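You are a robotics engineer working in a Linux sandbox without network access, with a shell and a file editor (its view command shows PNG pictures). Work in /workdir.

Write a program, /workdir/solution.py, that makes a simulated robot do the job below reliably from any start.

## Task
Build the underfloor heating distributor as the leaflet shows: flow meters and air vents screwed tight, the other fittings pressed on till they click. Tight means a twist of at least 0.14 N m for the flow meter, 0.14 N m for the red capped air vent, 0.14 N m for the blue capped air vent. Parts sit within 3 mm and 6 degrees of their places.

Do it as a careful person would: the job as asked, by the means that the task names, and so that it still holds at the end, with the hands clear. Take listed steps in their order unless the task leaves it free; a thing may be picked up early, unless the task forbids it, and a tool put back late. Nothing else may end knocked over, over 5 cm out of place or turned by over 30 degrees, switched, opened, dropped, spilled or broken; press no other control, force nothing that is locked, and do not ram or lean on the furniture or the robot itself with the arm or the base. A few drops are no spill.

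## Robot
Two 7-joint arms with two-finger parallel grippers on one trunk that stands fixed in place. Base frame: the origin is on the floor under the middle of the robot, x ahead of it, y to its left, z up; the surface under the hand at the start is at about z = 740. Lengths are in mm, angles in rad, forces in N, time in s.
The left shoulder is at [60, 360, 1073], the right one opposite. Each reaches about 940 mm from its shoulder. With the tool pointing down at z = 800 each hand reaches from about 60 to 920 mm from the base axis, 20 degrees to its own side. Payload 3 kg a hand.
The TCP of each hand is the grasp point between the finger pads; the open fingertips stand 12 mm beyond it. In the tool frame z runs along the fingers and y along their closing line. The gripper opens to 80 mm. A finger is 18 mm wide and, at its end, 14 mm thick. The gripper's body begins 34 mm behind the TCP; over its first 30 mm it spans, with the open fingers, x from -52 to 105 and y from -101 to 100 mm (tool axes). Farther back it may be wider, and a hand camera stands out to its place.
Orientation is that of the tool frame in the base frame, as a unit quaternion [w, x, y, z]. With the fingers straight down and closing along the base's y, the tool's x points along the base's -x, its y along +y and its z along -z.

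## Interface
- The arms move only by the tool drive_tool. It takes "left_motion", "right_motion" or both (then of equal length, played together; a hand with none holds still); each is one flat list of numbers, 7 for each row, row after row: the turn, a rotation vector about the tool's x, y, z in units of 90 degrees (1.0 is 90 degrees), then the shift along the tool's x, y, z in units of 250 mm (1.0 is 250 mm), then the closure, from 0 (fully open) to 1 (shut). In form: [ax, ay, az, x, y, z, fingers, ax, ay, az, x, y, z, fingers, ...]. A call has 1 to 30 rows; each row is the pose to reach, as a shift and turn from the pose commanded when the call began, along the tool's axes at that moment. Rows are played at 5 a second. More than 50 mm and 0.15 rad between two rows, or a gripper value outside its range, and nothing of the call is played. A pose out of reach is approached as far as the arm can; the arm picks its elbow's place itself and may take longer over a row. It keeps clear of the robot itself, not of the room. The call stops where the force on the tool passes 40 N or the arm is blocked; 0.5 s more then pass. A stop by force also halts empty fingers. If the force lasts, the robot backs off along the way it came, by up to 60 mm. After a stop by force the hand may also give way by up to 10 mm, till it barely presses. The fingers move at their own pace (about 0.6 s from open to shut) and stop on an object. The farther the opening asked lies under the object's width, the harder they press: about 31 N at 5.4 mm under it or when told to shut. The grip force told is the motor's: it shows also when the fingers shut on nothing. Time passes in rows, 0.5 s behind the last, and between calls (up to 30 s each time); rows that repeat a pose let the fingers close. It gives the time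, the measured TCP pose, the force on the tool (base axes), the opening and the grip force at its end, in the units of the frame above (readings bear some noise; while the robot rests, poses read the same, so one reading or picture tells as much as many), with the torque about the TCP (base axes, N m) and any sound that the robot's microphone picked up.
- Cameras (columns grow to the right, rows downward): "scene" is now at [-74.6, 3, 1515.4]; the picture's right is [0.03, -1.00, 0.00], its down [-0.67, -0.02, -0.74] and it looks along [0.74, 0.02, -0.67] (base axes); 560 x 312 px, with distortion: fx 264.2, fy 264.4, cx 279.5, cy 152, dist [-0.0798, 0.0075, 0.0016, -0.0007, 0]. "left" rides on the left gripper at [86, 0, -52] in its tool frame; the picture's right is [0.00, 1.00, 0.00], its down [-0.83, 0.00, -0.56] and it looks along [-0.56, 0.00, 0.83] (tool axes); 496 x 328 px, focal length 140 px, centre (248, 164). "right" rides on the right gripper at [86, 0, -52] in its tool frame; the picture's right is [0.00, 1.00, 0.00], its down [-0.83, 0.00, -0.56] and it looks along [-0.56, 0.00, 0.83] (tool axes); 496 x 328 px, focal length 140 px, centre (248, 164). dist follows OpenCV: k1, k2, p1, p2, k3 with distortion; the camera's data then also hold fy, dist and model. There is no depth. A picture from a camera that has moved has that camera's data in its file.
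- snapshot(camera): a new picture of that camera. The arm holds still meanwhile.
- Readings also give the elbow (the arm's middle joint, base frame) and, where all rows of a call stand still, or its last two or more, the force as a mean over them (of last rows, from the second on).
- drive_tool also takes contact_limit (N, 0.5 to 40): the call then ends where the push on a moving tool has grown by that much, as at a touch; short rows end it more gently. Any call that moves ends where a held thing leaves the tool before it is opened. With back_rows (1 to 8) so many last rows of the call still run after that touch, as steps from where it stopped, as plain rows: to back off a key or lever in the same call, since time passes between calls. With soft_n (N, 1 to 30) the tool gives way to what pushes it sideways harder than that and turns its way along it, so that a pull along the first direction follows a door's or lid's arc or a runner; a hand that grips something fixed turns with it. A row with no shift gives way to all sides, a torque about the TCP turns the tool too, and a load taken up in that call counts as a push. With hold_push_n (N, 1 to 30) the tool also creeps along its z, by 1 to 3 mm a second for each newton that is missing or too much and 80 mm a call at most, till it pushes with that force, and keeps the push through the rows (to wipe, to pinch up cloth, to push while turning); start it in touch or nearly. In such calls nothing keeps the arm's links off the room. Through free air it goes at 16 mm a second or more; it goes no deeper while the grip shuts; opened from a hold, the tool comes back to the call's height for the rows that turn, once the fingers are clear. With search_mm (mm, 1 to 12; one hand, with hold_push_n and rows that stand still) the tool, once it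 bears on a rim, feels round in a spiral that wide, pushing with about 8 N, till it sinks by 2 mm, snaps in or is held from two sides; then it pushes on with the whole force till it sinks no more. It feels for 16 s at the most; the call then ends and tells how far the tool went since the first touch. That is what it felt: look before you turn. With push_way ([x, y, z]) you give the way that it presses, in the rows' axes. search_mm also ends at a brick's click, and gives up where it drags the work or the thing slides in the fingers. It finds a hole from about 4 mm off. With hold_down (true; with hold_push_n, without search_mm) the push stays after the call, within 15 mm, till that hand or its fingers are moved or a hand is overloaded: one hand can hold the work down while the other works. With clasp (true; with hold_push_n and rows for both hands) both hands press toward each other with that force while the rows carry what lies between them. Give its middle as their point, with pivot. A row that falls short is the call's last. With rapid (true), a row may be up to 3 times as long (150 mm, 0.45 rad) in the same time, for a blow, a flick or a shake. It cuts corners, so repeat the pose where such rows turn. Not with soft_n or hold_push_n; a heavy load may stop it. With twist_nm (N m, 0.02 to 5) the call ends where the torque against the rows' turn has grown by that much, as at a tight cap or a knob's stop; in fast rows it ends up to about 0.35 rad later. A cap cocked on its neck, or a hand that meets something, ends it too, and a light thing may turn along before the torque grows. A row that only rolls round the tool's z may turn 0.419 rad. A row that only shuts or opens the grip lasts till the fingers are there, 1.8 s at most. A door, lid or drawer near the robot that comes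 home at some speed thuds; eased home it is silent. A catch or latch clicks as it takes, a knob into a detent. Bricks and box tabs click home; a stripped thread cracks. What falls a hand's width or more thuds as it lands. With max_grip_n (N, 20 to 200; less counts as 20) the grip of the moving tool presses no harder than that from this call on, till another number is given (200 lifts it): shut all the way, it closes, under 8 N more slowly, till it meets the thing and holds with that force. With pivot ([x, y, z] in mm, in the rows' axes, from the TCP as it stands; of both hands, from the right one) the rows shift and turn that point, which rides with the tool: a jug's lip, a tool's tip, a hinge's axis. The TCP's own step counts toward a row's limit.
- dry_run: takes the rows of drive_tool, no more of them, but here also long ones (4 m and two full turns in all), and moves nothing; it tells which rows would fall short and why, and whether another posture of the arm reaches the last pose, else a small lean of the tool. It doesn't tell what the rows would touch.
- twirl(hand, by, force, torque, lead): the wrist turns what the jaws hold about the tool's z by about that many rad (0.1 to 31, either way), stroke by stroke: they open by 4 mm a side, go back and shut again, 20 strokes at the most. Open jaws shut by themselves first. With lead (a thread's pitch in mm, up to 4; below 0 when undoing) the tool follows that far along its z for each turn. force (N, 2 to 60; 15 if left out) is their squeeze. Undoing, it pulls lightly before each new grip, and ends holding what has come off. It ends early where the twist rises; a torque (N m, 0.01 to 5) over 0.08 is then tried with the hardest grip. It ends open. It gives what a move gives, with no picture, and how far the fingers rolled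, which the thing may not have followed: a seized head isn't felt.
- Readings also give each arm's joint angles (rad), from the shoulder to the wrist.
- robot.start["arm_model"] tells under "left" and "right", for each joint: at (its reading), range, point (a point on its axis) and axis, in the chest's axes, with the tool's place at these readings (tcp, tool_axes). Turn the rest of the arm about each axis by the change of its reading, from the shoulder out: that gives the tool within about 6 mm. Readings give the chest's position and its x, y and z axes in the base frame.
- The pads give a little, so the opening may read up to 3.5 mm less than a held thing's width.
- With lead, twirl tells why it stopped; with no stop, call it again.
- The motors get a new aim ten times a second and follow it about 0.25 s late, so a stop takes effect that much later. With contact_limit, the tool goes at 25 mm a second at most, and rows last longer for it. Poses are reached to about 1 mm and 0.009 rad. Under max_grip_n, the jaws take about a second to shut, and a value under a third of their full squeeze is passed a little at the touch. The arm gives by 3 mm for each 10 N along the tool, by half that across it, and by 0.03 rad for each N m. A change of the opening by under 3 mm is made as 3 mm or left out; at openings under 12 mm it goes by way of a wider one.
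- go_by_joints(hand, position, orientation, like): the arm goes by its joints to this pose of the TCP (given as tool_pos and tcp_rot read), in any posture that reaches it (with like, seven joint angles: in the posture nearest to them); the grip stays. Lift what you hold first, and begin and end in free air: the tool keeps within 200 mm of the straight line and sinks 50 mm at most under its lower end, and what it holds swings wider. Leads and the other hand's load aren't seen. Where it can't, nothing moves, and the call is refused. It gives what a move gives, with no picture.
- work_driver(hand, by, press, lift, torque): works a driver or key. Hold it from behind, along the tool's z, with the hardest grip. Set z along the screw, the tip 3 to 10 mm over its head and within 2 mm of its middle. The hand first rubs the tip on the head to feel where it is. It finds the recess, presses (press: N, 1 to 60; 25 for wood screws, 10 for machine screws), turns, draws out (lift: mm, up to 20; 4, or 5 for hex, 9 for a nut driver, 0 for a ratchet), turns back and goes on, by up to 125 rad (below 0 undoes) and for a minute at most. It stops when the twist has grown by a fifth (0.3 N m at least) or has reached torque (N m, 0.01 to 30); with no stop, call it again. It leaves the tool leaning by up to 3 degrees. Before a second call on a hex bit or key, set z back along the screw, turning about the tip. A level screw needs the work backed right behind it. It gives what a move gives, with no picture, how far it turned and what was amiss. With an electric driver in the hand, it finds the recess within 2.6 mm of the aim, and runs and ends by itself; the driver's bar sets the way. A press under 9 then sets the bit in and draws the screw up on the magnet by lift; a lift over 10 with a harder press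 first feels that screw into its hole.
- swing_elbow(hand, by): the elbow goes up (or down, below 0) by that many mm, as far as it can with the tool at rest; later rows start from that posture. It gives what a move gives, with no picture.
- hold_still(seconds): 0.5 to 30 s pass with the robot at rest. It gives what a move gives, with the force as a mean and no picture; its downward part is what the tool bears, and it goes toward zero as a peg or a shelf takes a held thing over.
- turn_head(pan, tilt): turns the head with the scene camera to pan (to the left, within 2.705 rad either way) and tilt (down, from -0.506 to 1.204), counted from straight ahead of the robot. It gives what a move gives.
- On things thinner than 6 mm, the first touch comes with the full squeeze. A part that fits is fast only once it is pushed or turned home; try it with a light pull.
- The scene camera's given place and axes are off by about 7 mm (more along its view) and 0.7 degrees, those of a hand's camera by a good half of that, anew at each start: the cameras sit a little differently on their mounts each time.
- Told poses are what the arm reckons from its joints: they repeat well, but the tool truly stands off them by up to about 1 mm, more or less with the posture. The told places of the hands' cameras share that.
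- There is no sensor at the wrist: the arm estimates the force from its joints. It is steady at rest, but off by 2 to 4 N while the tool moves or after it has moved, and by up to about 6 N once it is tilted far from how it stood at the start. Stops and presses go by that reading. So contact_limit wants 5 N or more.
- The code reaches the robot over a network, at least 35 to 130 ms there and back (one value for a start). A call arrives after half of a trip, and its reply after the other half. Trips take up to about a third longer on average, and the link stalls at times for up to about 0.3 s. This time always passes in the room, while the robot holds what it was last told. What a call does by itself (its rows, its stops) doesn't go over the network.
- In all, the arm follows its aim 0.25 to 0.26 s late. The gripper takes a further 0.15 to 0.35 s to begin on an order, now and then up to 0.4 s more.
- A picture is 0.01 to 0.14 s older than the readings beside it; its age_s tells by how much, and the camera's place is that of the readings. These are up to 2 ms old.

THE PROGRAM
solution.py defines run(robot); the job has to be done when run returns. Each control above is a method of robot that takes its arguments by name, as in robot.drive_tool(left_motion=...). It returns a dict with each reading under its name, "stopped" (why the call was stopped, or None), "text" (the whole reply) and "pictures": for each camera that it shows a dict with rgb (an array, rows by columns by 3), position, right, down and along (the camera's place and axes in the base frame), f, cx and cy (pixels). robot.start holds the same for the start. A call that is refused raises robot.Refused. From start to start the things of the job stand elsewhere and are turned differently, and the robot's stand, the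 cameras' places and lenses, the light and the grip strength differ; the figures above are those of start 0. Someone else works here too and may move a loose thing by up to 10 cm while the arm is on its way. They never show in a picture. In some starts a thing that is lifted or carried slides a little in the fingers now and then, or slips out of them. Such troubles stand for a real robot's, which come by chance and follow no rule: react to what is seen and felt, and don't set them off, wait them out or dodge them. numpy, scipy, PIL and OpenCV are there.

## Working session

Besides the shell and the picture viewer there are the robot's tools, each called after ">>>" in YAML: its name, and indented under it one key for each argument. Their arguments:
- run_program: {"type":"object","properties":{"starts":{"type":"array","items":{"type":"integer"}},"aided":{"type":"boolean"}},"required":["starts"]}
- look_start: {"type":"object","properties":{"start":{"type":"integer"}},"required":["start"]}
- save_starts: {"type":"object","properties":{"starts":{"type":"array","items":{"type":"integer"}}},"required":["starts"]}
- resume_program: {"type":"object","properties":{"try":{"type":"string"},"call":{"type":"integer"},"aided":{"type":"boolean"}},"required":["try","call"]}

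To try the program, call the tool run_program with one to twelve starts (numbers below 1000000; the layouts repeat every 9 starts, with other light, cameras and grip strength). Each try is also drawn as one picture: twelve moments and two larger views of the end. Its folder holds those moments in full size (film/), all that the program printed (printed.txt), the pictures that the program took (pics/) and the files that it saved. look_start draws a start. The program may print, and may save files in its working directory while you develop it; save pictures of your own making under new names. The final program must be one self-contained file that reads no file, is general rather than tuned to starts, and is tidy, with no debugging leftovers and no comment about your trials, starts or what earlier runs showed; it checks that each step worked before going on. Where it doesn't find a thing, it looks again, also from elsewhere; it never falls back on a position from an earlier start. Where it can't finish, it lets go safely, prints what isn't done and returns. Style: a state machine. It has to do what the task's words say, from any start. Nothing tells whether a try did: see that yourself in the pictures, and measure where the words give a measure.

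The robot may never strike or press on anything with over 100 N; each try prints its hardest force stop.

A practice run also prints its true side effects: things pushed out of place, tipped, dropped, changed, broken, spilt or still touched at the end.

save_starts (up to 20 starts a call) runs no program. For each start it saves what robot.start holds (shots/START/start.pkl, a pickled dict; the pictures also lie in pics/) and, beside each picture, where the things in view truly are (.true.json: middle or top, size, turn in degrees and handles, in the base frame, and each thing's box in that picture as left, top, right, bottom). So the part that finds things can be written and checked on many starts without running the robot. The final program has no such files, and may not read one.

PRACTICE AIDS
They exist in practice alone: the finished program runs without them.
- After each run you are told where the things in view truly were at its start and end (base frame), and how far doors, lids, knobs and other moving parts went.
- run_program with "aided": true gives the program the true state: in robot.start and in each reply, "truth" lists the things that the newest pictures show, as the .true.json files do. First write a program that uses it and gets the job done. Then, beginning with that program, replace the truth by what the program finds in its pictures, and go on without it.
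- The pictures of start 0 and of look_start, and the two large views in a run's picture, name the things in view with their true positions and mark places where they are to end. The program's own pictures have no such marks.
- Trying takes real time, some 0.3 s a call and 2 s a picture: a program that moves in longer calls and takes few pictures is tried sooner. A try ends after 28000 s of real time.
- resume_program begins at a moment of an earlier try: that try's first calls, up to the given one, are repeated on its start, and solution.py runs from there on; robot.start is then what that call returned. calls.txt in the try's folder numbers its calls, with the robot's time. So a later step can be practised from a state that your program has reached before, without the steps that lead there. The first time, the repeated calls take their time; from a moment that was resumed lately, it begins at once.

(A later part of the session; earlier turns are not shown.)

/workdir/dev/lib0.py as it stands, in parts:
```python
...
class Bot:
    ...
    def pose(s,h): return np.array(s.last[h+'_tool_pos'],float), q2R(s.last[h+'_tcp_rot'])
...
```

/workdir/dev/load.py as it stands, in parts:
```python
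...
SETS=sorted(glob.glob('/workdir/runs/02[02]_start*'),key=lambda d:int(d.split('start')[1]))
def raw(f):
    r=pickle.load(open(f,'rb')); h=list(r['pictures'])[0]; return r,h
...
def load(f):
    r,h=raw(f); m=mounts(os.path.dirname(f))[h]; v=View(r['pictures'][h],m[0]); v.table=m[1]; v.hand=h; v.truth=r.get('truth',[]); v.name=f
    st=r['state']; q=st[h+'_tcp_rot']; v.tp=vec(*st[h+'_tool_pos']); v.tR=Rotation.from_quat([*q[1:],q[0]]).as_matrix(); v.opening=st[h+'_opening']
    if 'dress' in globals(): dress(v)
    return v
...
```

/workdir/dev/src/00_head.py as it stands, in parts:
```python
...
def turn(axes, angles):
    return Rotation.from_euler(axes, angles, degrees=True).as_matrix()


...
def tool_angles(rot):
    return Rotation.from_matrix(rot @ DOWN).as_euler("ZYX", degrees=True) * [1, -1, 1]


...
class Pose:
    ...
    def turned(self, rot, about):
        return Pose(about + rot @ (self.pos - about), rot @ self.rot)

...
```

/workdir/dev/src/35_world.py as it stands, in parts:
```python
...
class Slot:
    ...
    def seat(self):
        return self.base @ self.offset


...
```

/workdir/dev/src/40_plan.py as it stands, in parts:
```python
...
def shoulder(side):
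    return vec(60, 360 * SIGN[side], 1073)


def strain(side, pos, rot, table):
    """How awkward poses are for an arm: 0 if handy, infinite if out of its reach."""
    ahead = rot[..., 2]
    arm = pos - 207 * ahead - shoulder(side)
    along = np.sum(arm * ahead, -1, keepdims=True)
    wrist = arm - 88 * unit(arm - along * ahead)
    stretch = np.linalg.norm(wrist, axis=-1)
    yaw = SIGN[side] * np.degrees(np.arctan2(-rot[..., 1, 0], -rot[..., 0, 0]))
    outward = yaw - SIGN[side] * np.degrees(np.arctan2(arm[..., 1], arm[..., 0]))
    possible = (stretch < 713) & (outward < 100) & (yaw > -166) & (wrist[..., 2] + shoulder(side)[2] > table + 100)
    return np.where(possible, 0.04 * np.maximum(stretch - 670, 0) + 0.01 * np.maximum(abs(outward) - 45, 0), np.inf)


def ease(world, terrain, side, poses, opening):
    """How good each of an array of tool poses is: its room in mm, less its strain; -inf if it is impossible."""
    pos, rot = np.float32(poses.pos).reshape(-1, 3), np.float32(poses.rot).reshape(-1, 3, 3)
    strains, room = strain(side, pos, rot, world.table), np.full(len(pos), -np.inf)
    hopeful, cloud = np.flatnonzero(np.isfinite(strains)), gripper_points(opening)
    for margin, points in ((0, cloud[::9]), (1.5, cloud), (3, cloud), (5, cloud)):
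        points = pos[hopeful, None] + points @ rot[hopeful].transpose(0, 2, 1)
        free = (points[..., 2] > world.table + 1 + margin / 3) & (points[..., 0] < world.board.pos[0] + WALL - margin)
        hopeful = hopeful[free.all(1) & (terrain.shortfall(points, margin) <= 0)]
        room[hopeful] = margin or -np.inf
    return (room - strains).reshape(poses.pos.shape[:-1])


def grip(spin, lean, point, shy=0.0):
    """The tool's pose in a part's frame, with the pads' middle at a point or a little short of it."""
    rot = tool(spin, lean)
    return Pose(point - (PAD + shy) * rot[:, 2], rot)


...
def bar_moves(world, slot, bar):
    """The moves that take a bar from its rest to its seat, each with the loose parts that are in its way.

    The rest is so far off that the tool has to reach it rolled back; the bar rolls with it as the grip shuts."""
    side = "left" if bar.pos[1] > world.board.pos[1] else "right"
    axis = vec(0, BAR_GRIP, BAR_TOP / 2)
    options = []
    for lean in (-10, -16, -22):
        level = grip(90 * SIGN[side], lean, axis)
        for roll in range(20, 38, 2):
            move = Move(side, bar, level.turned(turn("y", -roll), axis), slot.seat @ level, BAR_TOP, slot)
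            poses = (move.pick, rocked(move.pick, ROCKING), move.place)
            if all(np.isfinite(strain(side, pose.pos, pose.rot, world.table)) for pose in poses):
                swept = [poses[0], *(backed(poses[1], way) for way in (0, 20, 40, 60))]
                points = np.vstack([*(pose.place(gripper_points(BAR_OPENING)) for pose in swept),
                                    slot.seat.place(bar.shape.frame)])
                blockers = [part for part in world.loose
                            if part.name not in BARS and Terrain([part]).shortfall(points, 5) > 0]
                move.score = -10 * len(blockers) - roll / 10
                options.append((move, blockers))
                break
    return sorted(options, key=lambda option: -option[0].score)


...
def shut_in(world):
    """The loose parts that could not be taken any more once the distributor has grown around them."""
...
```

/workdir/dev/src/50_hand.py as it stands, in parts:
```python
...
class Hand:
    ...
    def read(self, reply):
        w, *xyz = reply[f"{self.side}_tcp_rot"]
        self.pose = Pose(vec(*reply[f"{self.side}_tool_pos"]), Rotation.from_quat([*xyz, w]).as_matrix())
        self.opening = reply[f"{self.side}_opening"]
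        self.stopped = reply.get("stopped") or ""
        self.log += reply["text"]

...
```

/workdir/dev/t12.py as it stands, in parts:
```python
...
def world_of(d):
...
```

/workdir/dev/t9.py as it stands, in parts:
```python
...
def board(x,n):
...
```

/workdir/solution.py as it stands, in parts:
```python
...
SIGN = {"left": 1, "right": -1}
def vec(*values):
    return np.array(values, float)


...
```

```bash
        self.move = self.bar_move(slot, parts[0]) if slot.name in BARS else self.part_move(slot, parts)
        if self.move is None:
            raise Hopeless(f"no way to take the {slot.name} to its place")
        self.take(self.move.side)
        return State.AIM if self.move.slot else State.PICK

    def bar_move(self, slot, bar):
        """Takes a bar to its seat, or first a part out of its way."""
        if not stands(bar):
            return None
        for move, blockers in bar_moves(self.world, slot, bar):
            blockers += [part for part in shut_in(self.world) if part not in blockers]
            move = self.clearing_move(blockers) if blockers else self.best([move])
            if move:
                return move
        return None

    def part_move(self, slot, parts):
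        """Takes a part to a slot; failing that to a better spot; failing that, makes room around it."""
        moves = [move for part in parts if stands(part) for move in fitting_moves(self.world, slot, part)]
        return self.best(moves) or self.clearing_move(parts)

    def clearing_move(self, parts):
        """Sets one of these parts aside, or else the nearest neighbour that can be taken."""
        def gap(other):
            return min(apart(other.middle, part.middle) for part in parts)

        others = [other for other in self.world.loose if other not in parts and other.name not in BARS]
        for part in parts + sorted((other for other in others if gap(other) < 140), key=gap):
            slot = min((slot for slot in self.world.slots if slot.name == part.name and not slot.filled),
                       key=lambda slot: apart(slot.seat.pos, part.pos))
            for moves in aside_moves(self.world, part, slot):
                move = self.best(moves)
                if move:
                    return move
        return None

    def best(self, moves):
        """The best of these moves that the arm itself agrees to."""
        for move in sorted(moves, key=lambda move: -move.score)[:12]:
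            hand, high = self.hands[move.side], self.world.table + 170
            corners = [hand.pose, move.pick.at_height(high), move.pick, move.pick.at_height(high),
                       move.place.at_height(high), move.place]
            poses = []
            for start, goal in zip(corners, corners[1:]):
                half = (waypoint(start) + waypoint(goal)) / 2
                poses += [Pose(half[:3], tool(*half[3:])), goal]
            if hand.can_reach(poses):
                return move
        return None

    # ---- taking and carrying

    def aim(self):
        """Measures the seat with the empty hand, held as it will be when it brings the part."""
        slot = self.move.slot
        views = self.hand.look_twice(self.world, self.move.place, 60)
        near = None if slot.name in BARS else (slot.seat.pos, 40)
        fit = settle(slot.base, views, SLIDE + LIFT, self.world.things, near)
        if fit.share < 0.3 or fit.points < 10:
            raise Trouble(f"the seat of the {slot.name} is not to be seen")
        self.seat = fit.pose @ slot.offset
        return State.PICK

    def pick(self):
        world, hand, move, part = self.world, self.hand, self.move, self.move.part
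        is_bar = part.name in BARS
        opening = BAR_OPENING if is_bar else move.width + SPARE
        if stands(part):
            hand.travel(world, backed(rocked(move.pick, ROCKING), 70) if is_bar else move.pick, opening)
            views = [hand.look()]
        else:
            views = hand.look_twice(world, move.pick, opening)
        world.review(views)
        if world.missing:
            return State.FIND
        if is_bar:
            goal = rocked(move.pick, ROCKING)
            touched = hand.feel(goal, way=-goal.rot[:, 2])
        elif ease(world, world.terrain(), hand.side, move.pick, opening) == -np.inf:
            self.spend_try()
            return State.PLAN
        else:
            touched = hand.feel(move.pick)
        if touched:
            raise Trouble(f"the fingers met something on their way to the {part.name}")
        views.append(hand.look())
        fit = world.refit(part, views[-1:], 200)
        if fit.share < 0.35 or apart(fit.pose.middle, part.middle) > 3.5:
            world.lose(part)
            raise Trouble(f"the {part.name} has been moved")
        if is_bar:
            part.put(fit.pose)
            self.grip_bar()
        else:
            self.grip_part(views)
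        return State.CARRY

    def grip_part(self, views):
        hand, move, part = self.hand, self.move, self.move.part
        ways_off = FREE if not stands(part) else SLIDE + LIFT + ([] if kind_of(part).round else SPIN)
        seen = settle(part, views, ways_off, self.world.things).pose
        hand.jaws(0, max_grip_n=200)
        if abs(hand.opening - move.width + 0.7) > 2.5:
            hand.jaws(move.width + SPARE)
            raise Trouble(f"the fingers did not close squarely on the {part.name}")
        hold = hand.pose.inverse() @ seen       # the pads then square the part up and centre it
        middle = (hold @ move.grip).place(PAD * UP)
        hold = hold.turned(swing((hold @ move.grip).rot[:, 1], vec(0, 1, 0)), middle).shifted(vec(0, -middle[1], 0))
        hand.part, hand.hold, hand.width = part, hold, move.width

    def grip_bar(self):
        """Shuts on a bar's edges and rocks the tool till the bar has rolled flat between the pads."""
        hand, move = self.hand, self.move
        hand.jaws(0, max_grip_n=200)
        for _ in range(4):
            hand.play([rocked(move.pick, angle * ROCKING) for angle in (0.5, 0, 0.5, 1, 0.5, 0)])
            if hand.opening < move.width + 1:
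                break
        if abs(hand.opening - move.width) > 1.5:
            hand.play([hand.pose] * 8, np.linspace(hand.opening, BAR_OPENING, 8))
            raise Trouble(f"the {move.part.name} does not lie flat between the pads")
        hand.part, hand.hold, hand.width = move.part, move.place.inverse() @ move.slot.seat, move.width
        hand.play(stepped([waypoint(hand.pose), waypoint(move.pick.shifted(3 * UP))], 5))

    def target(self):
        """The tool's pose with the held part in its seat."""
        return aligned(self.move.place, self.hand.hold, self.seat, kind_of(self.move.part))

    def carry(self):
        if self.move.slot is None:
            self.hand.travel(self.world, self.move.place)
            return State.LAY
        self.hand.travel(self.world, self.target())
        self.hand.log = ""
        if self.move.part.name in BARS:
            self.look_in_hand()
        self.tries = pecks(kind_of(self.move.part))
        return State.INSERT

    def look_in_hand(self):
        """Measures how the held part has slid or tipped between the pads."""
        hand, part = self.hand, self.hand.part
        view, (x, y, z) = hand.look(), hand.pose.rot.T
        ways_off = [np.r_[x, 0, 0, 0], np.r_[z, 0, 0, 0], np.r_[0, 0, 0, y]]
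        if part.name in BARS:
            ways_off.append(np.r_[0, 0, 0, 0.3 * UP])
        others = [thing for thing in self.world.things if thing is not part]
        fits = [settle(Thing(part.name, part.shifted(-sag * UP)), [view], ways_off, others, (hand.pose.pos, 200),
                       (6, 4, 2.5, 1.5)) for sag in (0, 7, 14)]
        fit = max(fits, key=lambda fit: fit.share)
        if fit.share < 0.35:
            raise Trouble(f"the {part.name} is not to be made out between the fingers")
        hand.hold = hand.pose.inverse() @ fit.pose
        part.put(fit.pose)

    def lay(self):
        self.put_down(self.move.place)
        self.hand.travel(self.world, self.hand.pose)
        self.world.review([self.hand.look()])
        return State.PLAN

    def put_down(self, place=None):
        """Lowers the held part till it stands and lets go; with no place given, where it was taken from."""
        hand, part = self.hand, self.hand.part
        if place is None:
            place = self.taken
            hand.travel(self.world, place)
        hand.feel(place.shifted(-1.5 * UP), slow=8)
        hand.let_go(hand.width + SPARE)
        if part.tilt < 25:
            height = self.world.table + (REST_HEIGHT if part.name in BARS else 0)
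            part.put(part.turned(swing(part.rot[:, 2], UP), part.pos).at_height(height))

    # ---- fitting

    def rise(self):
        """How high the held part's foot stands over its seat."""
        return self.hand.pose.pos[2] - self.target().pos[2]

    def insert(self):
        """Lowers the part onto its seat; where it stands on a rim, looks and then tries a little to the side."""
        hand, part, kind = self.hand, self.move.part, kind_of(self.move.part)
        rim = BAR_TOP if part.name in BARS else 10
        if not self.tries:
            raise Trouble(f"the {part.name} does not go into its place")
        shift, yaw = self.tries.pop(0)
        goal = self.target().turned(turn("z", yaw), self.seat.pos).shifted(shift)
        if self.rise() < rim + 3:
            hand.play(stepped([waypoint(hand.pose), waypoint(hand.pose.shifted((rim + 3 - self.rise()) * UP))], 5))
        hand.feel(goal.shifted(-3 * UP), slow=rim + 7)
        if self.rise() > kind.entered and (len(self.tries) == len(pecks(kind)) - 1 or self.rise() > rim + 3):
            before = self.target()
            hand.play([hand.pose.shifted(3 * UP)] * 2)
            self.look_in_hand()
            if np.linalg.norm(self.target().pos - before.pos) > 0.7 and len(self.tries) > 5:
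                self.tries[:2] = [(0 * UP, 0)]
        if self.rise() > kind.entered:
            return State.INSERT
        return State.RELEASE if part.name in BARS else State.SCREW if kind.screwed else State.PRESS

    def press(self):
        hand = self.hand
        for force in (28, 38):
            if "snap" not in hand.log:
                hand.feel(hand.pose.shifted(-26 * UP), force, slow=26)
        return State.RELEASE if "snap" in hand.log else State.INSERT

    def screw(self):
        """Turns the part stroke by stroke, till three strokes in a row end at the twist of a tight one."""
        world, hand, part = self.world, self.hand, self.move.part
        wide, axis, entry = release_opening(part, hand.width), part.pos, hand.pose
        spins = np.arange(-60, 61, 5)
        sweep = combined([Pose(self.seat.pos, turn("z", spin)) for spin in spins], [self.target().shifted(-self.seat.pos)])
        free = np.isfinite(ease(world, world.terrain(part), hand.side, sweep, wide)[0])
        first = 5 * np.cumprod(free[spins > 0]).sum()
        last = -5 * np.cumprod(free[spins < 0][::-1]).sum()
        turned, stalls, spin = 0.0, 0, 0.0
        while stalls < 3:
            if turned > 6 * 360:
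                raise Trouble(f"the {part.name} does not get tight")
            start, sink = hand.pose, (1.2 if turned < 60 else 0) + PITCH * (spin - last) / 360
            shares = np.linspace(0, 1, int((spin - last) / 7) + 2)[1:]
            stroke = [start.turned(turn("z", share * (last - spin)), axis).shifted(-share * sink * UP) for share in shares]
            stalls = 0 if hand.play(stroke, twist_nm=TWIST) else stalls + 1
            reached = spin + wrap(hand.pose.yaw - start.yaw)
            turned += spin - reached
            if stalls < 3:
                level = entry.at_height(hand.pose.pos[2])
                hand.part = None
                back = [level.turned(turn("z", angle), axis)
                        for angle in np.linspace(reached, first, int((first - reached) / 7) + 2)[1:]]
                hand.play([hand.pose] + back, wide)
                hand.play(back[-1:] * 3, [wide, 0, 0], max_grip_n=200)
                hand.part, spin = part, first
        return State.RELEASE

    def release(self):
        hand, part = self.hand, self.move.part
        hand.let_go(hand.width + 18 if part.name in BARS else release_opening(part, hand.width))
        part.put(Pose(self.seat.pos, part.rot if part.name == "clamp" else self.seat.rot))
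        hand.travel(self.world, hand.pose)
        return State.CHECK

    def check(self):
        """Looks whether the part sits where it should."""
        world, slot, part = self.world, self.move.slot, self.move.part
        fit = settle(part, [self.hand.look()], LIFT + ([1] if part.name in BARS else []), world.things)
        if fit.share < 0.35:
            world.lose(part)
        elif abs(fit.pose.pos[2] - self.seat.pos[2]) > 2.5:
            part.put(fit.pose)
        else:
            world.loose.remove(part)
            slot.part.put(slot.seat.shifted(fit.pose.pos - self.seat.pos if part.name in BARS else 0).at_height(slot.seat.pos[2]))
            slot.filled, self.tries_left = True, MOST_MOVES
            return State.PLAN
        raise Trouble(f"the {part.name} does not sit in its place")

    def recover(self):
        """Frees the working hand and looks what has changed."""
        world, hand = self.world, self.hand
        if world.board is None:
            return State.SURVEY
        if hand.part and hand.opening < hand.width - 6 or hand.part and "left the tool" in hand.stopped:
            world.lose(hand.part)
            hand.let_go(hand.width + SPARE)
        elif hand.part:
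            self.put_down()
        hand.travel(world, hand.pose)
        if not world.missing:
            world.review([hand.look()])
        return State.PLAN


def run(robot):
    Builder(robot).run()
E
python3 - <<'E'
s=open('/workdir/dev/src/60_machine.py').read()
s=s.replace("        self.move = self.seat = None\n","        self.move = self.seat = self.taken = None\n")
s=s.replace("""            self.grip_part(views)
        return State.CARRY""","""            self.grip_part(views)
        self.taken = hand.pose
        return State.CARRY""")
open('/workdir/dev/src/60_machine.py','w').write(s)
E
cat > ../t12.py <<'E'
exec(open('load.py').read())
import itertools
def world_of(d):
    fn=d+'/world.pk'
    V=[load(f) for f in sorted(glob.glob(d+'/*_survey.pkl'))]
    w=World(np.mean([v.table for v in V]))
    if os.path.exists(fn):
        b,L=pickle.load(open(fn,'rb')); w.board=Thing('board',Pose(*b)); w.slots=leaflet(w.board); w.loose=[Thing(n,Pose(p,R)) for n,p,R in L]
        w.rests=[Thing('rest',t.at_height(w.table)) for t in w.loose if t.name in BARS]
    else:
        w.find_board(V); w.find_missing(V); assert not w.missing,[m.name for m in w.missing]
        pickle.dump(((w.board.pos,w.board.rot),[(t.name,t.pos,t.rot) for t in w.loose]),open(fn,'wb'))
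    return w
class FakeHand:
    def __init__(s,side): s.side=side; s.pose=Pose(vec(450,480*SIGN[side],950),DOWN)
    def can_reach(s,p): return True
    def travel(s,*a): pass
if __name__=='__main__':
  for d in [SETS[int(a)] for a in sys.argv[1:]]:
    t0=time.time(); w=world_of(d); B=Builder.__new__(Builder); B.world=w; B.hands={s:FakeHand(s) for s in SIGN}; B.hand=None; print(d,round(time.time()-t0,1))
    for k in range(40):
        t0=time.time()
        try: st=B.plan()
        except Hopeless as e: print('HOPELESS',e); break
        if st is State.INSPECT: break
        m=B.move; print('%-5s %-16s %s %s -> %s %s %s sc %.1f  %.1fs'%(m.side,m.part.name,m.pick.pos.round(),tool_angles(m.pick.rot).round(),m.place.pos.round(),tool_angles(m.place.rot).round(),'' if m.slot else 'ASIDE',m.score,time.time()-t0))
        if m.slot: w.loose.remove(m.part); m.slot.filled=True
        else: m.part.put(m.place@m.grip.inverse())
E
cd ..; python3 t12.py 0 2
```

```text
/workdir/runs/020_start1 11.6
HOPELESS no way to take the blue bar to its place
/workdir/runs/022_start3 11.2
HOPELESS no way to take the blue bar to its place
```

```bash
cd /workdir/dev; cat > t13.py <<'E'
__name__='x'
exec(open('t12.py').read())
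w=world_of(SETS[0])
for t in w.loose: print(t.name,t.pos,round(t.yaw),round(t.tilt))
print(w.table,w.board.pos)
slot=w.slots[0]; bar=[t for t in w.loose if t.name==slot.name][0]
for m,b in bar_moves(w,slot,bar): print(m.score,[(t.name,t.pos) for t in b])
print([(t.name,t.pos) for t in shut_in(w)])
E
python3 t13.py
```

```text
blue bar [ 928.78 -290.32  765.3 ] 0 0
red bar [929.8 235.8 765.3] 0 0
actuator [ 752.96 -201.75  739.3 ] -120 0
actuator [ 838.36 -313.98  739.3 ] -176 0
actuator [ 842.5  -380.99  739.3 ] -176 0
red wheel [ 769.42 -441.59  739.3 ] -52 0
blue wheel [854.98 436.53 739.3 ] -41 0
red thermometer [758.59 330.9  739.3 ] -49 0
blue thermometer [ 663.22 -299.9   739.3 ] -57 0
blue vent [ 675.74 -242.19  739.3 ] 114 0
red vent [841.   179.89 739.3 ] 29 0
flow meter [860.1  300.13 739.3 ] 129 0
flow meter [841.39 363.92 739.3 ] 108 0
flow meter [723.2  259.93 739.3 ] 128 0
clamp [ 597.22 -256.39  739.3 ] 4 0
clamp [680.67 322.76 739.3 ] 152 0
clamp [686.09 384.84 739.3 ] 151 0
clamp [ 596.1  -377.33  739.3 ] -25 0
739.3006710053425 [757.63 -24.76 739.3 ]
[('red vent', array([841.  , 179.89, 739.3 ]))]
```

```bash
cd /workdir/dev; cat > /tmp/q.py <<'E'
exec(open('/workdir/dev/load.py').read())
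for f in sorted(glob.glob('/workdir/runs/024_start[18]*/*.pkl')):
    r,h=raw(f); st=r['state']; q=st[h+'_tcp_rot']; R=Rotation.from_quat([*q[1:],q[0]]).as_matrix(); p=vec(*st[h+'_tool_pos'])
    arm=p-207*R[:,2]-shoulder(h); a=tool_angles(R); out=SIGN[h]*(a[0]-np.degrees(np.arctan2(arm[1],arm[0])))
    k=[k for k in st if 'allow' in k and h in k]
    print(f[-22:],h,p.round(),a.round(),'out %.0f'%out,st[h+'_joint angles'],st[k[0]] if k else '')
s=pickle.load(open('/workdir/shots/0/start.pkl','rb')); print([j['range'] for j in s['arm_model']['left']['joints']] if 'joints' in s['arm_model']['left'] else s['arm_model']['left'])
E
python3 /tmp/q.py | cut -c1-200 | sed -n '1,24p;$p'
```

```text
start10/001_survey.pkl left [759. 130. 931.] [-0. 10.  0.] out 19 [0.264, 0.644, 0.079, 1.545, -0.148, 0.794, 0.419] [4.363, -2.094]
start10/002_survey.pkl left [760. 399. 918.] [-0. 10. -0.] out -4 [-0.115, 0.555, 0.065, 1.74, -0.031, 0.674, -0.042] [4.014, -2.618]
start10/003_survey.pkl right [ 759. -129.  931.] [-0. 10. -0.] out 19 [0.223, 0.649, 0.127, 1.541, -0.187, 0.801, 0.442] [2.094, -4.363]
start10/004_survey.pkl right [ 762. -400.  920.] [ 0. 10.  0.] out -4 [-0.157, 0.557, 0.11, 1.735, -0.068, 0.677, -0.023] [2.618, -4.014]
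4_start10/005_down.pkl left [859. 298. 781.] [-15.   8.  -0.] out -11 [0.016, 1.168, 0.098, 1.0, -0.077, 0.845, -0.168] [3.665, -2.443]
24_start10/006_bar.pkl left [894. 274. 845.] [ 85.  -9. -30.] out 89 [0.168, 1.031, -0.084, 1.23, 0.483, 0.38, 1.264] [5.76, -1.047]
24_start10/007_bar.pkl left [928. 261. 786.] [ 79. -19. -32.] out 80 [0.047, 1.395, 0.091, 0.71, 0.518, 0.567, 1.129] [5.061, -1.047]
24_start10/008_bar.pkl left [915. 261. 849.] [ 79. -19. -32.] out 80 [0.028, 1.129, 0.108, 1.035, 0.559, 0.511, 1.087] [5.411, -1.047]
24_start10/009_bar.pkl left [800. 261. 895.] [ 90. -22.  -0.] out 92 [0.065, 0.813, -0.012, 1.326, 0.463, 1.026, 1.381] [5.585, -0.698]
24_start10/010_bar.pkl left [805.   1. 894.] [ 90. -22.   0.] out 110 [0.372, 1.133, 0.017, 0.789, 0.386, 1.107, 1.789] [5.76, -0.349]
24_start10/011_bar.pkl left [805.   1. 884.] [124. -22.   0.] out 147 [0.997, 1.356, -1.197, 1.065, 1.538, 1.162, 2.072] [5.585, 0.0]
24_start10/012_bar.pkl left [804.   3. 882.] [ 81. -22.  -0.] out 102 [0.532, 1.48, -1.038, 0.332, 1.417, 1.457, 1.634] [5.236, -0.524]
24_start10/013_bar.pkl left [802.   2. 862.] [ 81. -22.  -0.] out 102 [0.627, 1.405, -0.909, 0.557, 1.3, 1.381, 1.539] [5.236, -0.524]
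4_start10/014_down.pkl right [ 754. -203.  790.] [75.  0.  0.] out -62 [0.012, 0.899, 0.258, 1.48, -0.281, 0.801, -0.939] [3.491, -2.967]
4_start10/015_down.pkl right [ 838. -314.  774.] [-30.  15.   0.] out 36 [0.192, 1.051, -0.157, 1.285, -0.033, 0.606, 0.682] [1.745, -4.712]
24_start10/016_bar.pkl right [ 895. -262.  845.] [-91.   2.  28.] out 99 [0.387, 1.093, -0.38, 1.175, 0.379, 0.463, 1.564] [0.698, -5.76]
24_start10/017_bar.pkl right [ 929. -263.  787.] [-85.  -9.  28.] out 90 [0.169, 1.396, -0.159, 0.696, 0.457, 0.581, 1.379] [0.698, -5.411]
24_start10/018_bar.pkl right [ 915. -264.  848.] [-86.  -9.  28.] out 90 [0.201, 1.133, -0.155, 1.03, 0.487, 0.517, 1.337] [0.873, -5.585]
24_start10/019_bar.pkl right [ 802. -266.  866.] [-92. -10.   1.] out 97 [0.26, 0.855, -0.227, 1.333, 0.408, 0.965, 1.491] [0.698, -5.585]
24_start10/020_bar.pkl right [ 748. -124.  884.] [-89. -10.   1.] out 106 [0.454, 0.737, -0.194, 1.499, 0.387, 0.873, 1.635] [0.524, -5.934]
24_start10/021_bar.pkl right [734. -74. 876.] [-42.  -8.  -0.] out 63 [0.422, 0.838, -0.066, 1.297, 0.192, 1.086, 1.019] [1.222, -5.061]
24_start10/022_bar.pkl right [730. -62. 875.] [-34.  -7.  -0.] out 57 [0.428, 0.846, -0.047, 1.283, 0.157, 1.089, 0.915] [1.222, -4.887]
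24_start10/023_bar.pkl right [731. -63. 876.] [-34.  -7.   0.] out 56 [0.422, 0.841, -0.04, 1.292, 0.155, 1.08, 0.909] [1.222, -4.887]
_start8/001_survey.pkl left [759. 129. 931.] [-0. 10.  0.] out 19 [0.223, 0.649, 0.127, 1.541, -0.185, 0.801, 0.438] [4.363, -2.094]
{'at': [0.10088, -0.13893, 0.10053, 2.08218, 0.01518, 1.19817, 0.19548], 'range': [[-2.86234, 2.86234], [-1.72788, 1.72788], [-2.86234, 2.86234], [0.10472, 3.03687], [-2.86234, 2.86234], [-0.57596, 3.
```

```bash
cd /workdir/dev; python3 - <<'E'
s=open('src/40_plan.py').read()
s=s.replace("(outward < 100)","(outward < 123)").replace("+ 0.01 * np.maximum(abs(outward) - 45, 0), np.inf)","+ 0.01 * np.maximum(abs(outward) - 45, 0)\n                    + 0.1 * np.maximum(outward - 100, 0), np.inf)")
s=s.replace("""            if all(np.isfinite(strain(side, pose.pos, pose.rot, world.table)) for pose in poses):
""","""            strains = sum(strain(side, pose.pos, pose.rot, world.table) for pose in poses)
            if np.isfinite(strains):
""").replace("move.score = -10 * len(blockers) - roll / 10","move.score = -10 * len(blockers) - roll / 10 - strains / 5")
open('src/40_plan.py','w').write(s)
E
python3 t12.py 0 2
```

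```text
/workdir/runs/020_start1 0.0
right actuator         [ 838. -314.  775.] [34. 10.  0.] -> [ 582. -145.  775.] [30. 10.  0.] ASIDE sc 9.6  1.3s
left  red vent         [840. 180. 770.] [-16.  20.   0.] -> [581. 126. 770.] [-15.  20.   0.] ASIDE sc 9.3  0.7s
right blue bar         [ 927. -267.  784.] [-79. -19.  32.] -> [710.  -1. 799.] [-90. -22.  -0.]  sc -4.2  0.6s
left  flow meter       [859. 300. 781.] [-6. 15.  0.] -> [582. 245. 781.] [ 0. 15.  0.] ASIDE sc 9.3  0.7s
left  red bar          [928. 262. 784.] [ 78. -19. -34.] -> [806.   2. 827.] [ 90. -22.  -0.]  sc -4.7  0.7s
left  clamp            [680. 323. 758.] [-28.  15.  -0.] -> [805.  63. 859.] [ 0. 15.  0.]  sc 7.6  0.1s
left  clamp            [686. 385. 756.] [-29.  -0.   0.] -> [710.  63. 829.] [ 0. -0.  0.]  sc 4.6  0.1s
right clamp            [ 596. -377.  758.] [-25.  10.   0.] -> [ 805. -113.  859.] [ 0. 10.  0.]  sc 7.6  0.0s
right clamp            [ 598. -256.  758.] [  4. -10.  -0.] -> [ 710. -113.  831.] [  0. -10.  -0.]  sc 4.6  0.0s
right flow meter       [581. 244. 785.] [30. 30.  0.] -> [804. -26. 885.] [30. 30. -0.]  sc 6.9  0.3s
left  flow meter       [722. 261. 785.] [-37.  30.   0.] -> [804. -72. 885.] [-30.  30.   0.]  sc 3.0  0.1s
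left  flow meter       [840. 364. 781.] [-27.  20.   0.] -> [805.  24. 881.] [-30.  20.   0.]  sc 6.3  0.1s
left  actuator         [ 583. -145.  775.] [-30.  -0.   0.] -> [710. -25. 847.] [-30.  -0.   0.]  sc 9.1  0.3s
right actuator         [ 753. -203.  775.] [90. 20. -0.] -> [709. -74. 847.] [75. 20.  0.]  sc 8.0  0.1s
right actuator         [ 842. -380.  775.] [-41.  15.  -0.] -> [709.  24. 847.] [-60.  15.   0.]  sc 6.7  0.1s
right blue vent        [ 676. -242.  774.] [ 9. -0.  0.] -> [ 710. -155.  846.] [15. -0.  0.]  sc 9.2  0.1s
right red vent         [582. 125. 774.] [15.  5.  0.] -> [ 805. -155.  874.] [15.  5.  0.]  sc 7.7  0.1s
left  red thermometer  [758. 332. 758.] [-49.  20.  -0.] -> [805. 103. 858.] [-75.  20.  -0.]  sc 7.7  0.1s
right blue thermometer [ 663. -300.  762.] [48.  5.  0.] -> [710. 101. 834.] [75.  5. -0.]  sc 6.3  0.1s
right red wheel        [ 769. -442.  758.] [23. -0.  0.] -> [ 583. -175.  758.] [30. -0.  0.] ASIDE sc 9.9  0.2s
left  red wheel        [ 582. -175.  758.] [-45.   5.   0.] -> [805. 148. 858.] [-45.   5.   0.]  sc 7.7  0.1s
left  blue wheel       [854. 437. 758.] [-26.  20.  -0.] -> [709. 149. 830.] [-60.  20.   0.]  sc 7.4  0.1s
/workdir/runs/022_start3 0.0
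HOPELESS no way to take the blue bar to its place
```

```bash
cd /workdir/dev; cat > t13.py <<'E'
__name__='x'
exec(open('t12.py').read())
w=world_of(SETS[2])
print(w.table,w.board.pos)
for slot in w.slots[:2]:
  bar=[t for t in w.loose if t.name==slot.name][0]; print(bar.pos)
  side = "left" if bar.pos[1] > w.board.pos[1] else "right"
  def info(p):
    arm=p.pos-207*p.rot[:,2]-shoulder(side); a=arm@p.rot[:,2]
    return round(np.hypot(np.sqrt(arm@arm-a*a)-88,a)), round(SIGN[side]*(tool_angles(p.rot)[0]-np.degrees(np.arctan2(arm[1],arm[0]))))
  for spin,lean in ((90,-10),(90,-16),(90,-22),(-90,5),(-90,10),(-90,14)):
    level=grip(spin*SIGN[side],lean,vec(0,25,16)); print(spin,lean,'place',info(slot.seat@level),'pick',[info(bar@level.turned(turn('y',-r),vec(0,25,16))) for r in (26,30,34,38)])
E
python3 t13.py
```

```text
739.3890604934239 [757.74  74.75 739.39]
[ 929.36 -190.45  765.39]
90 -10 place (692, 123) pick [(731, 97), (724, 97), (718, 96), (714, 96)]
90 -16 place (682, 122) pick [(730, 93), (723, 92), (718, 91), (714, 90)]
90 -22 place (674, 120) pick [(730, 88), (724, 87), (719, 86), (714, 85)]
-90 5 place (701, -56) pick [(732, -79), (725, -79), (719, -80), (715, -80)]
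-90 10 place (692, -57) pick [(731, -83), (724, -83), (718, -84), (714, -84)]
-90 14 place (686, -58) pick [(730, -86), (723, -86), (718, -87), (714, -88)]
[929.5  335.08 765.39]
90 -10 place (692, 107) pick [(714, 83), (707, 82), (701, 81), (696, 81)]
90 -16 place (687, 105) pick [(717, 78), (709, 77), (703, 76), (698, 75)]
90 -22 place (683, 104) pick [(721, 74), (713, 73), (707, 71), (702, 70)]
-90 5 place (697, -72) pick [(713, -94), (705, -94), (699, -94), (695, -95)]
-90 10 place (692, -73) pick [(714, -97), (707, -98), (701, -99), (696, -99)]
-90 14 place (689, -74) pick [(716, -100), (708, -101), (702, -102), (697, -103)]
```

```bash
cd /workdir/dev; python3 - <<'E'
s=open('src/40_plan.py').read()
i=s.index("    possible = (stretch < 713)"); j=s.index("def ease(")
s=s[:i]+'''    possible = (stretch < 716) & (outward < 124) & (yaw > -166) & (wrist[..., 2] + shoulder(side)[2] > table + 100)
    cost = np.interp(stretch, (670, 705, 716), (0, 1.4, 3)) + np.interp(abs(outward), (45, 100, 124), (0, 0.5, 3))
    return np.where(possible, cost, np.inf)


'''+s[j:]
s=s.replace("level = grip(90 * SIGN[side], lean, axis)","level = grip(90 * SIGN[side], lean, axis, shy=4)")
s=s.replace("for roll in range(20, 38, 2):","for roll in range(24, 39, 2):")
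s=s.replace("""                options.append((move, blockers))
                break
""","""                options.append((move, blockers))
""").replace("- roll / 10 - strains / 5","- roll / 4 - strains / 2")
open('src/40_plan.py','w').write(s)
E
for k in 2 3 4 5 6 7 8 9; do python3 t12.py $k | grep -v "  sc [3-9]"; done
```

```text
/workdir/runs/022_start3 0.0
right actuator         [ 832. -208.  775.] [38. 15.  0.] -> [ 582. -136.  775.] [45. 15. -0.] ASIDE sc 9.4  1.1s
right actuator         [ 822. -140.  775.] [-1. 15.  0.] -> [582. -45. 775.] [ 0. 15.  0.] ASIDE sc 9.4  0.6s
left  red vent         [821. 216. 774.] [-76.  15.   0.] -> [582. 166. 774.] [-60.  15.  -0.] ASIDE sc 6.8  0.6s
left  flow meter       [779. 283. 781.] [-29.  -0.   0.] -> [583. 255. 781.] [-30.  -0.   0.] ASIDE sc 9.9  0.8s
right blue bar         [ 925. -168.  787.] [-77. -18.  36.] -> [710.  97. 802.] [-90. -22.   0.]  sc -13.2  0.7s
left  red bar          [926. 362. 788.] [ 82. -14. -29.] -> [806. 102. 831.] [ 90. -16.  -0.]  sc -10.1  0.8s
left  clamp            [ 586. -233.  756.] [-21.  -0.   0.] -> [710. 163. 829.] [ 0. -0.  0.]  sc -0.4  0.0s
right clamp            [ 671. -272.  758.] [154.  15.   0.] -> [805. -13. 859.] [ 0. 15. -0.]  sc 2.9  0.0s
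left  clamp            [604. 346. 757.] [ -6. -30.  -0.] -> [584. 345. 757.] [ 15. -30.  -0.] ASIDE sc 6.8  0.0s
left  clamp            [584. 345. 756.] [ 15. -15.   0.] -> [711. -13. 829.] [  0. -15.   0.]  sc 1.6  0.0s
right red wheel        [ 799. -303.  758.] [26. -0.  0.] -> [ 583. -165.  758.] [30. -0.  0.] ASIDE sc 9.9  0.2s
/workdir/runs/022_start4 10.8
right actuator         [ 838. -258.  775.] [ 3. 10. -0.] -> [ 583. -205.  775.] [ 0. 10.  0.] ASIDE sc 9.5  1.1s
left  red vent         [717. 169. 770.] [-61.  -0.   0.] -> [583. 125. 770.] [-60.  -0.   0.] ASIDE sc 9.9  0.7s
right blue vent        [ 752. -178.  770.] [67.  5.  0.] -> [ 583. -116.  770.] [60.  5.  0.] ASIDE sc 9.6  0.8s
left  flow meter       [774. 131. 781.] [-66.   5.   0.] -> [583.  35. 781.] [-60.   5.  -0.] ASIDE sc 9.7  0.9s
right blue bar         [ 926. -268.  788.] [-82. -14.  31.] -> [710.  -2. 803.] [-90. -16.   0.]  sc -10.6  0.9s
left  red bar          [927. 263. 788.] [ 79. -19. -32.] -> [806.   2. 831.] [ 90. -22.   0.]  sc -11.9  0.8s
left  flow meter       [799. 228. 786.] [-60.  25.   0.] -> [805. -73. 886.] [-30.  25.   0.]  sc 1.6  0.1s
right red wheel        [ 787. -428.  758.] [23. -0.  0.] -> [ 583. -175.  758.] [30. -0.  0.] ASIDE sc 9.9  0.2s
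/workdir/runs/022_start5 11.2
right actuator         [ 855. -296.  775.] [46. 20.  0.] -> [ 582. -236.  775.] [45. 20. -0.] ASIDE sc 9.2  1.2s
left  red vent         [769. 170. 770.] [-56.  -0.   0.] -> [583. 125. 770.] [-60.  -0.   0.] ASIDE sc 9.9  0.8s
right blue bar         [ 926. -268.  788.] [-82. -14.  31.] -> [710.  -2. 803.] [-90. -16.  -0.]  sc -10.7  0.7s
left  red bar          [927. 263. 788.] [ 79. -19. -30.] -> [806.   3. 831.] [ 90. -22.   0.]  sc -11.9  0.6s
left  flow meter       [730. 264. 781.] [-47.  -0.   0.] -> [583. 245. 781.] [-45.  -0.   0.] ASIDE sc 9.9  0.2s
left  flow meter       [788. 254. 786.] [-45.  25.   0.] -> [805. -73. 886.] [-30.  25.  -0.]  sc 1.7  0.1s
right red wheel        [ 853. -420.  758.] [-4. 15.  0.] -> [ 582. -175.  758.] [ 0. 15.  0.] ASIDE sc 9.4  0.2s
/workdir/runs/022_start6 10.9
right actuator         [ 850. -266.  774.] [38. 20. -0.] -> [ 582. -206.  774.] [45. 20. -0.] ASIDE sc 9.2  1.1s
right actuator         [ 845. -201.  779.] [56. 25.  0.] -> [ 582. -116.  779.] [60. 25. -0.] ASIDE sc 8.9  0.7s
right blue bar         [ 927. -268.  787.] [-82. -14.  31.] -> [710.  -2. 802.] [-90. -16.   0.]  sc -10.8  0.6s
left  flow meter       [859. 238. 780.] [-23.  20.  -0.] -> [582. 185. 780.] [-30.  20.   0.] ASIDE sc 9.2  0.7s
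left  red bar          [928. 261. 787.] [ 78. -19. -32.] -> [806.   3. 829.] [ 90. -22.   0.]  sc -12.3  0.6s
left  flow meter       [767. 217. 785.] [ 2. 25.  0.] -> [805. -72. 885.] [-30.  25.   0.]  sc 1.8  0.1s
right red wheel        [ 782. -419.  757.] [30. -0.  0.] -> [ 583. -175.  757.] [30. -0.  0.] ASIDE sc 9.9  0.2s
/workdir/runs/022_start7 10.6
right actuator         [ 843. -260.  775.] [32. 15.  0.] -> [ 582. -206.  775.] [30. 15.  0.] ASIDE sc 9.4  1.1s
left  red vent         [725. 188. 770.] [12. -0.  0.] -> [583. 155. 770.] [15. -0.  0.] ASIDE sc 9.9  0.8s
right actuator         [ 831. -168.  780.] [71. 20. -0.] -> [ 582. -116.  780.] [60. 20.  0.] ASIDE sc 8.5  0.7s
right blue bar         [ 926. -268.  788.] [-82. -14.  31.] -> [710.  -2. 803.] [-90. -16.  -0.]  sc -10.6  0.8s
left  flow meter       [838. 266. 781.] [-14.  10.   0.] -> [582.  65. 781.] [-15.  10.  -0.] ASIDE sc 9.6  0.8s
left  red bar          [926. 263. 788.] [ 78. -19. -32.] -> [806.   2. 831.] [ 90. -22.   0.]  sc -11.8  0.7s
left  flow meter       [835. 431. 786.] [-28.  25.   0.] -> [804. -73. 886.] [-30.  25.  -0.]  sc 0.9  0.1s
right red wheel        [ 824. -426.  758.] [-0.  5.  0.] -> [ 582. -175.  758.] [0. 5. 0.] ASIDE sc 9.7  0.2s
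/workdir/runs/022_start8 11.1
right actuator         [ 815. -256.  775.] [51.  5.  0.] -> [ 583. -205.  775.] [45.  5.  0.] ASIDE sc 9.7  1.1s
right actuator         [ 787. -183.  775.] [62. -0.  0.] -> [ 583. -115.  775.] [60. -0.  0.] ASIDE sc 9.9  0.7s
left  flow meter       [819. 162. 781.] [-44.  10.   0.] -> [583. 126. 781.] [-45.  10.   0.] ASIDE sc 9.5  0.7s
right blue bar         [ 927. -267.  788.] [-82. -14.  31.] -> [710.  -2. 803.] [-90. -16.   0.]  sc -10.8  0.7s
left  red thermometer  [853. 290. 762.] [-32.  25.   0.] -> [582. 336. 762.] [-30.  25.   0.] ASIDE sc 9.0  0.7s
left  flow meter       [835. 233. 781.] [-13.  10.   0.] -> [583.  36. 781.] [-15.  10.  -0.] ASIDE sc 9.6  0.8s
left  red bar          [928. 264. 788.] [ 78. -19. -32.] -> [806.   3. 831.] [ 90. -22.  -0.]  sc -12.1  0.7s
left  red vent         [734. 201. 770.] [-94.  25.   0.] -> [583. 157. 770.] [-60.  25.   0.] ASIDE sc 8.5  0.1s
right red wheel        [ 843. -333.  758.] [ 2. 10.  0.] -> [ 583. -175.  758.] [ 0. 10.  0.] ASIDE sc 9.5  0.2s
/workdir/runs/022_start9 11.0
right actuator         [ 846. -238.  775.] [27. 15.  0.] -> [ 582. -175.  775.] [30. 15.  0.] ASIDE sc 9.4  1.1s
right blue vent        [ 832. -167.  774.] [60. 25. -0.] -> [582. -85. 774.] [60. 25. -0.] ASIDE sc 6.9  0.6s
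left  red vent         [764. 160. 770.] [-60.  -0.   0.] -> [583. 126. 770.] [-60.  -0.   0.] ASIDE sc 9.9  0.7s
right blue bar         [ 926. -266.  788.] [-82. -14.  31.] -> [710.  -1. 803.] [-90. -16.   0.]  sc -10.7  0.7s
left  flow meter       [836. 234. 781.] [-10.  10.  -0.] -> [582.  36. 781.] [-15.  10.  -0.] ASIDE sc 9.5  0.8s
left  red bar          [928. 263. 788.] [ 79. -19. -32.] -> [806.   4. 831.] [ 90. -22.   0.]  sc -12.0  0.7s
left  flow meter       [728. 215. 786.] [-38.  25.   0.] -> [805. -72. 886.] [-30.  25.   0.]  sc 1.9  0.1s
right red wheel        [ 672. -309.  758.] [21. -0.  0.] -> [ 583. -174.  758.] [15. -0.  0.] ASIDE sc 9.9  0.2s
/workdir/runs/022_start10 13.8
right actuator         [ 839. -315.  775.] [-24.  10.   0.] -> [ 582. -146.  775.] [-15.  10.  -0.] ASIDE sc 9.5  1.1s
left  red vent         [839. 178. 770.] [-19.  15.   0.] -> [582. 124. 770.] [-15.  15.   0.] ASIDE sc 9.3  0.7s
right blue bar         [ 927. -268.  788.] [-82. -14.  31.] -> [710.  -4. 803.] [-90. -16.   0.]  sc -11.4  0.6s
left  flow meter       [858. 298. 781.] [-9. 15.  0.] -> [582. 244. 781.] [-15.  15.   0.] ASIDE sc 9.3  0.7s
left  red bar          [925. 261. 788.] [ 78. -19. -32.] -> [806.   1. 831.] [ 90. -22.  -0.]  sc -11.8  0.6s
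left  flow meter       [722. 258. 786.] [-33.  25.   0.] -> [804. -74. 886.] [-30.  25.  -0.]  sc 1.7  0.1s
right red wheel        [ 770. -443.  758.] [37. -0.  0.] -> [ 582. -176.  758.] [30. -0.  0.] ASIDE sc 9.9  0.2s
```

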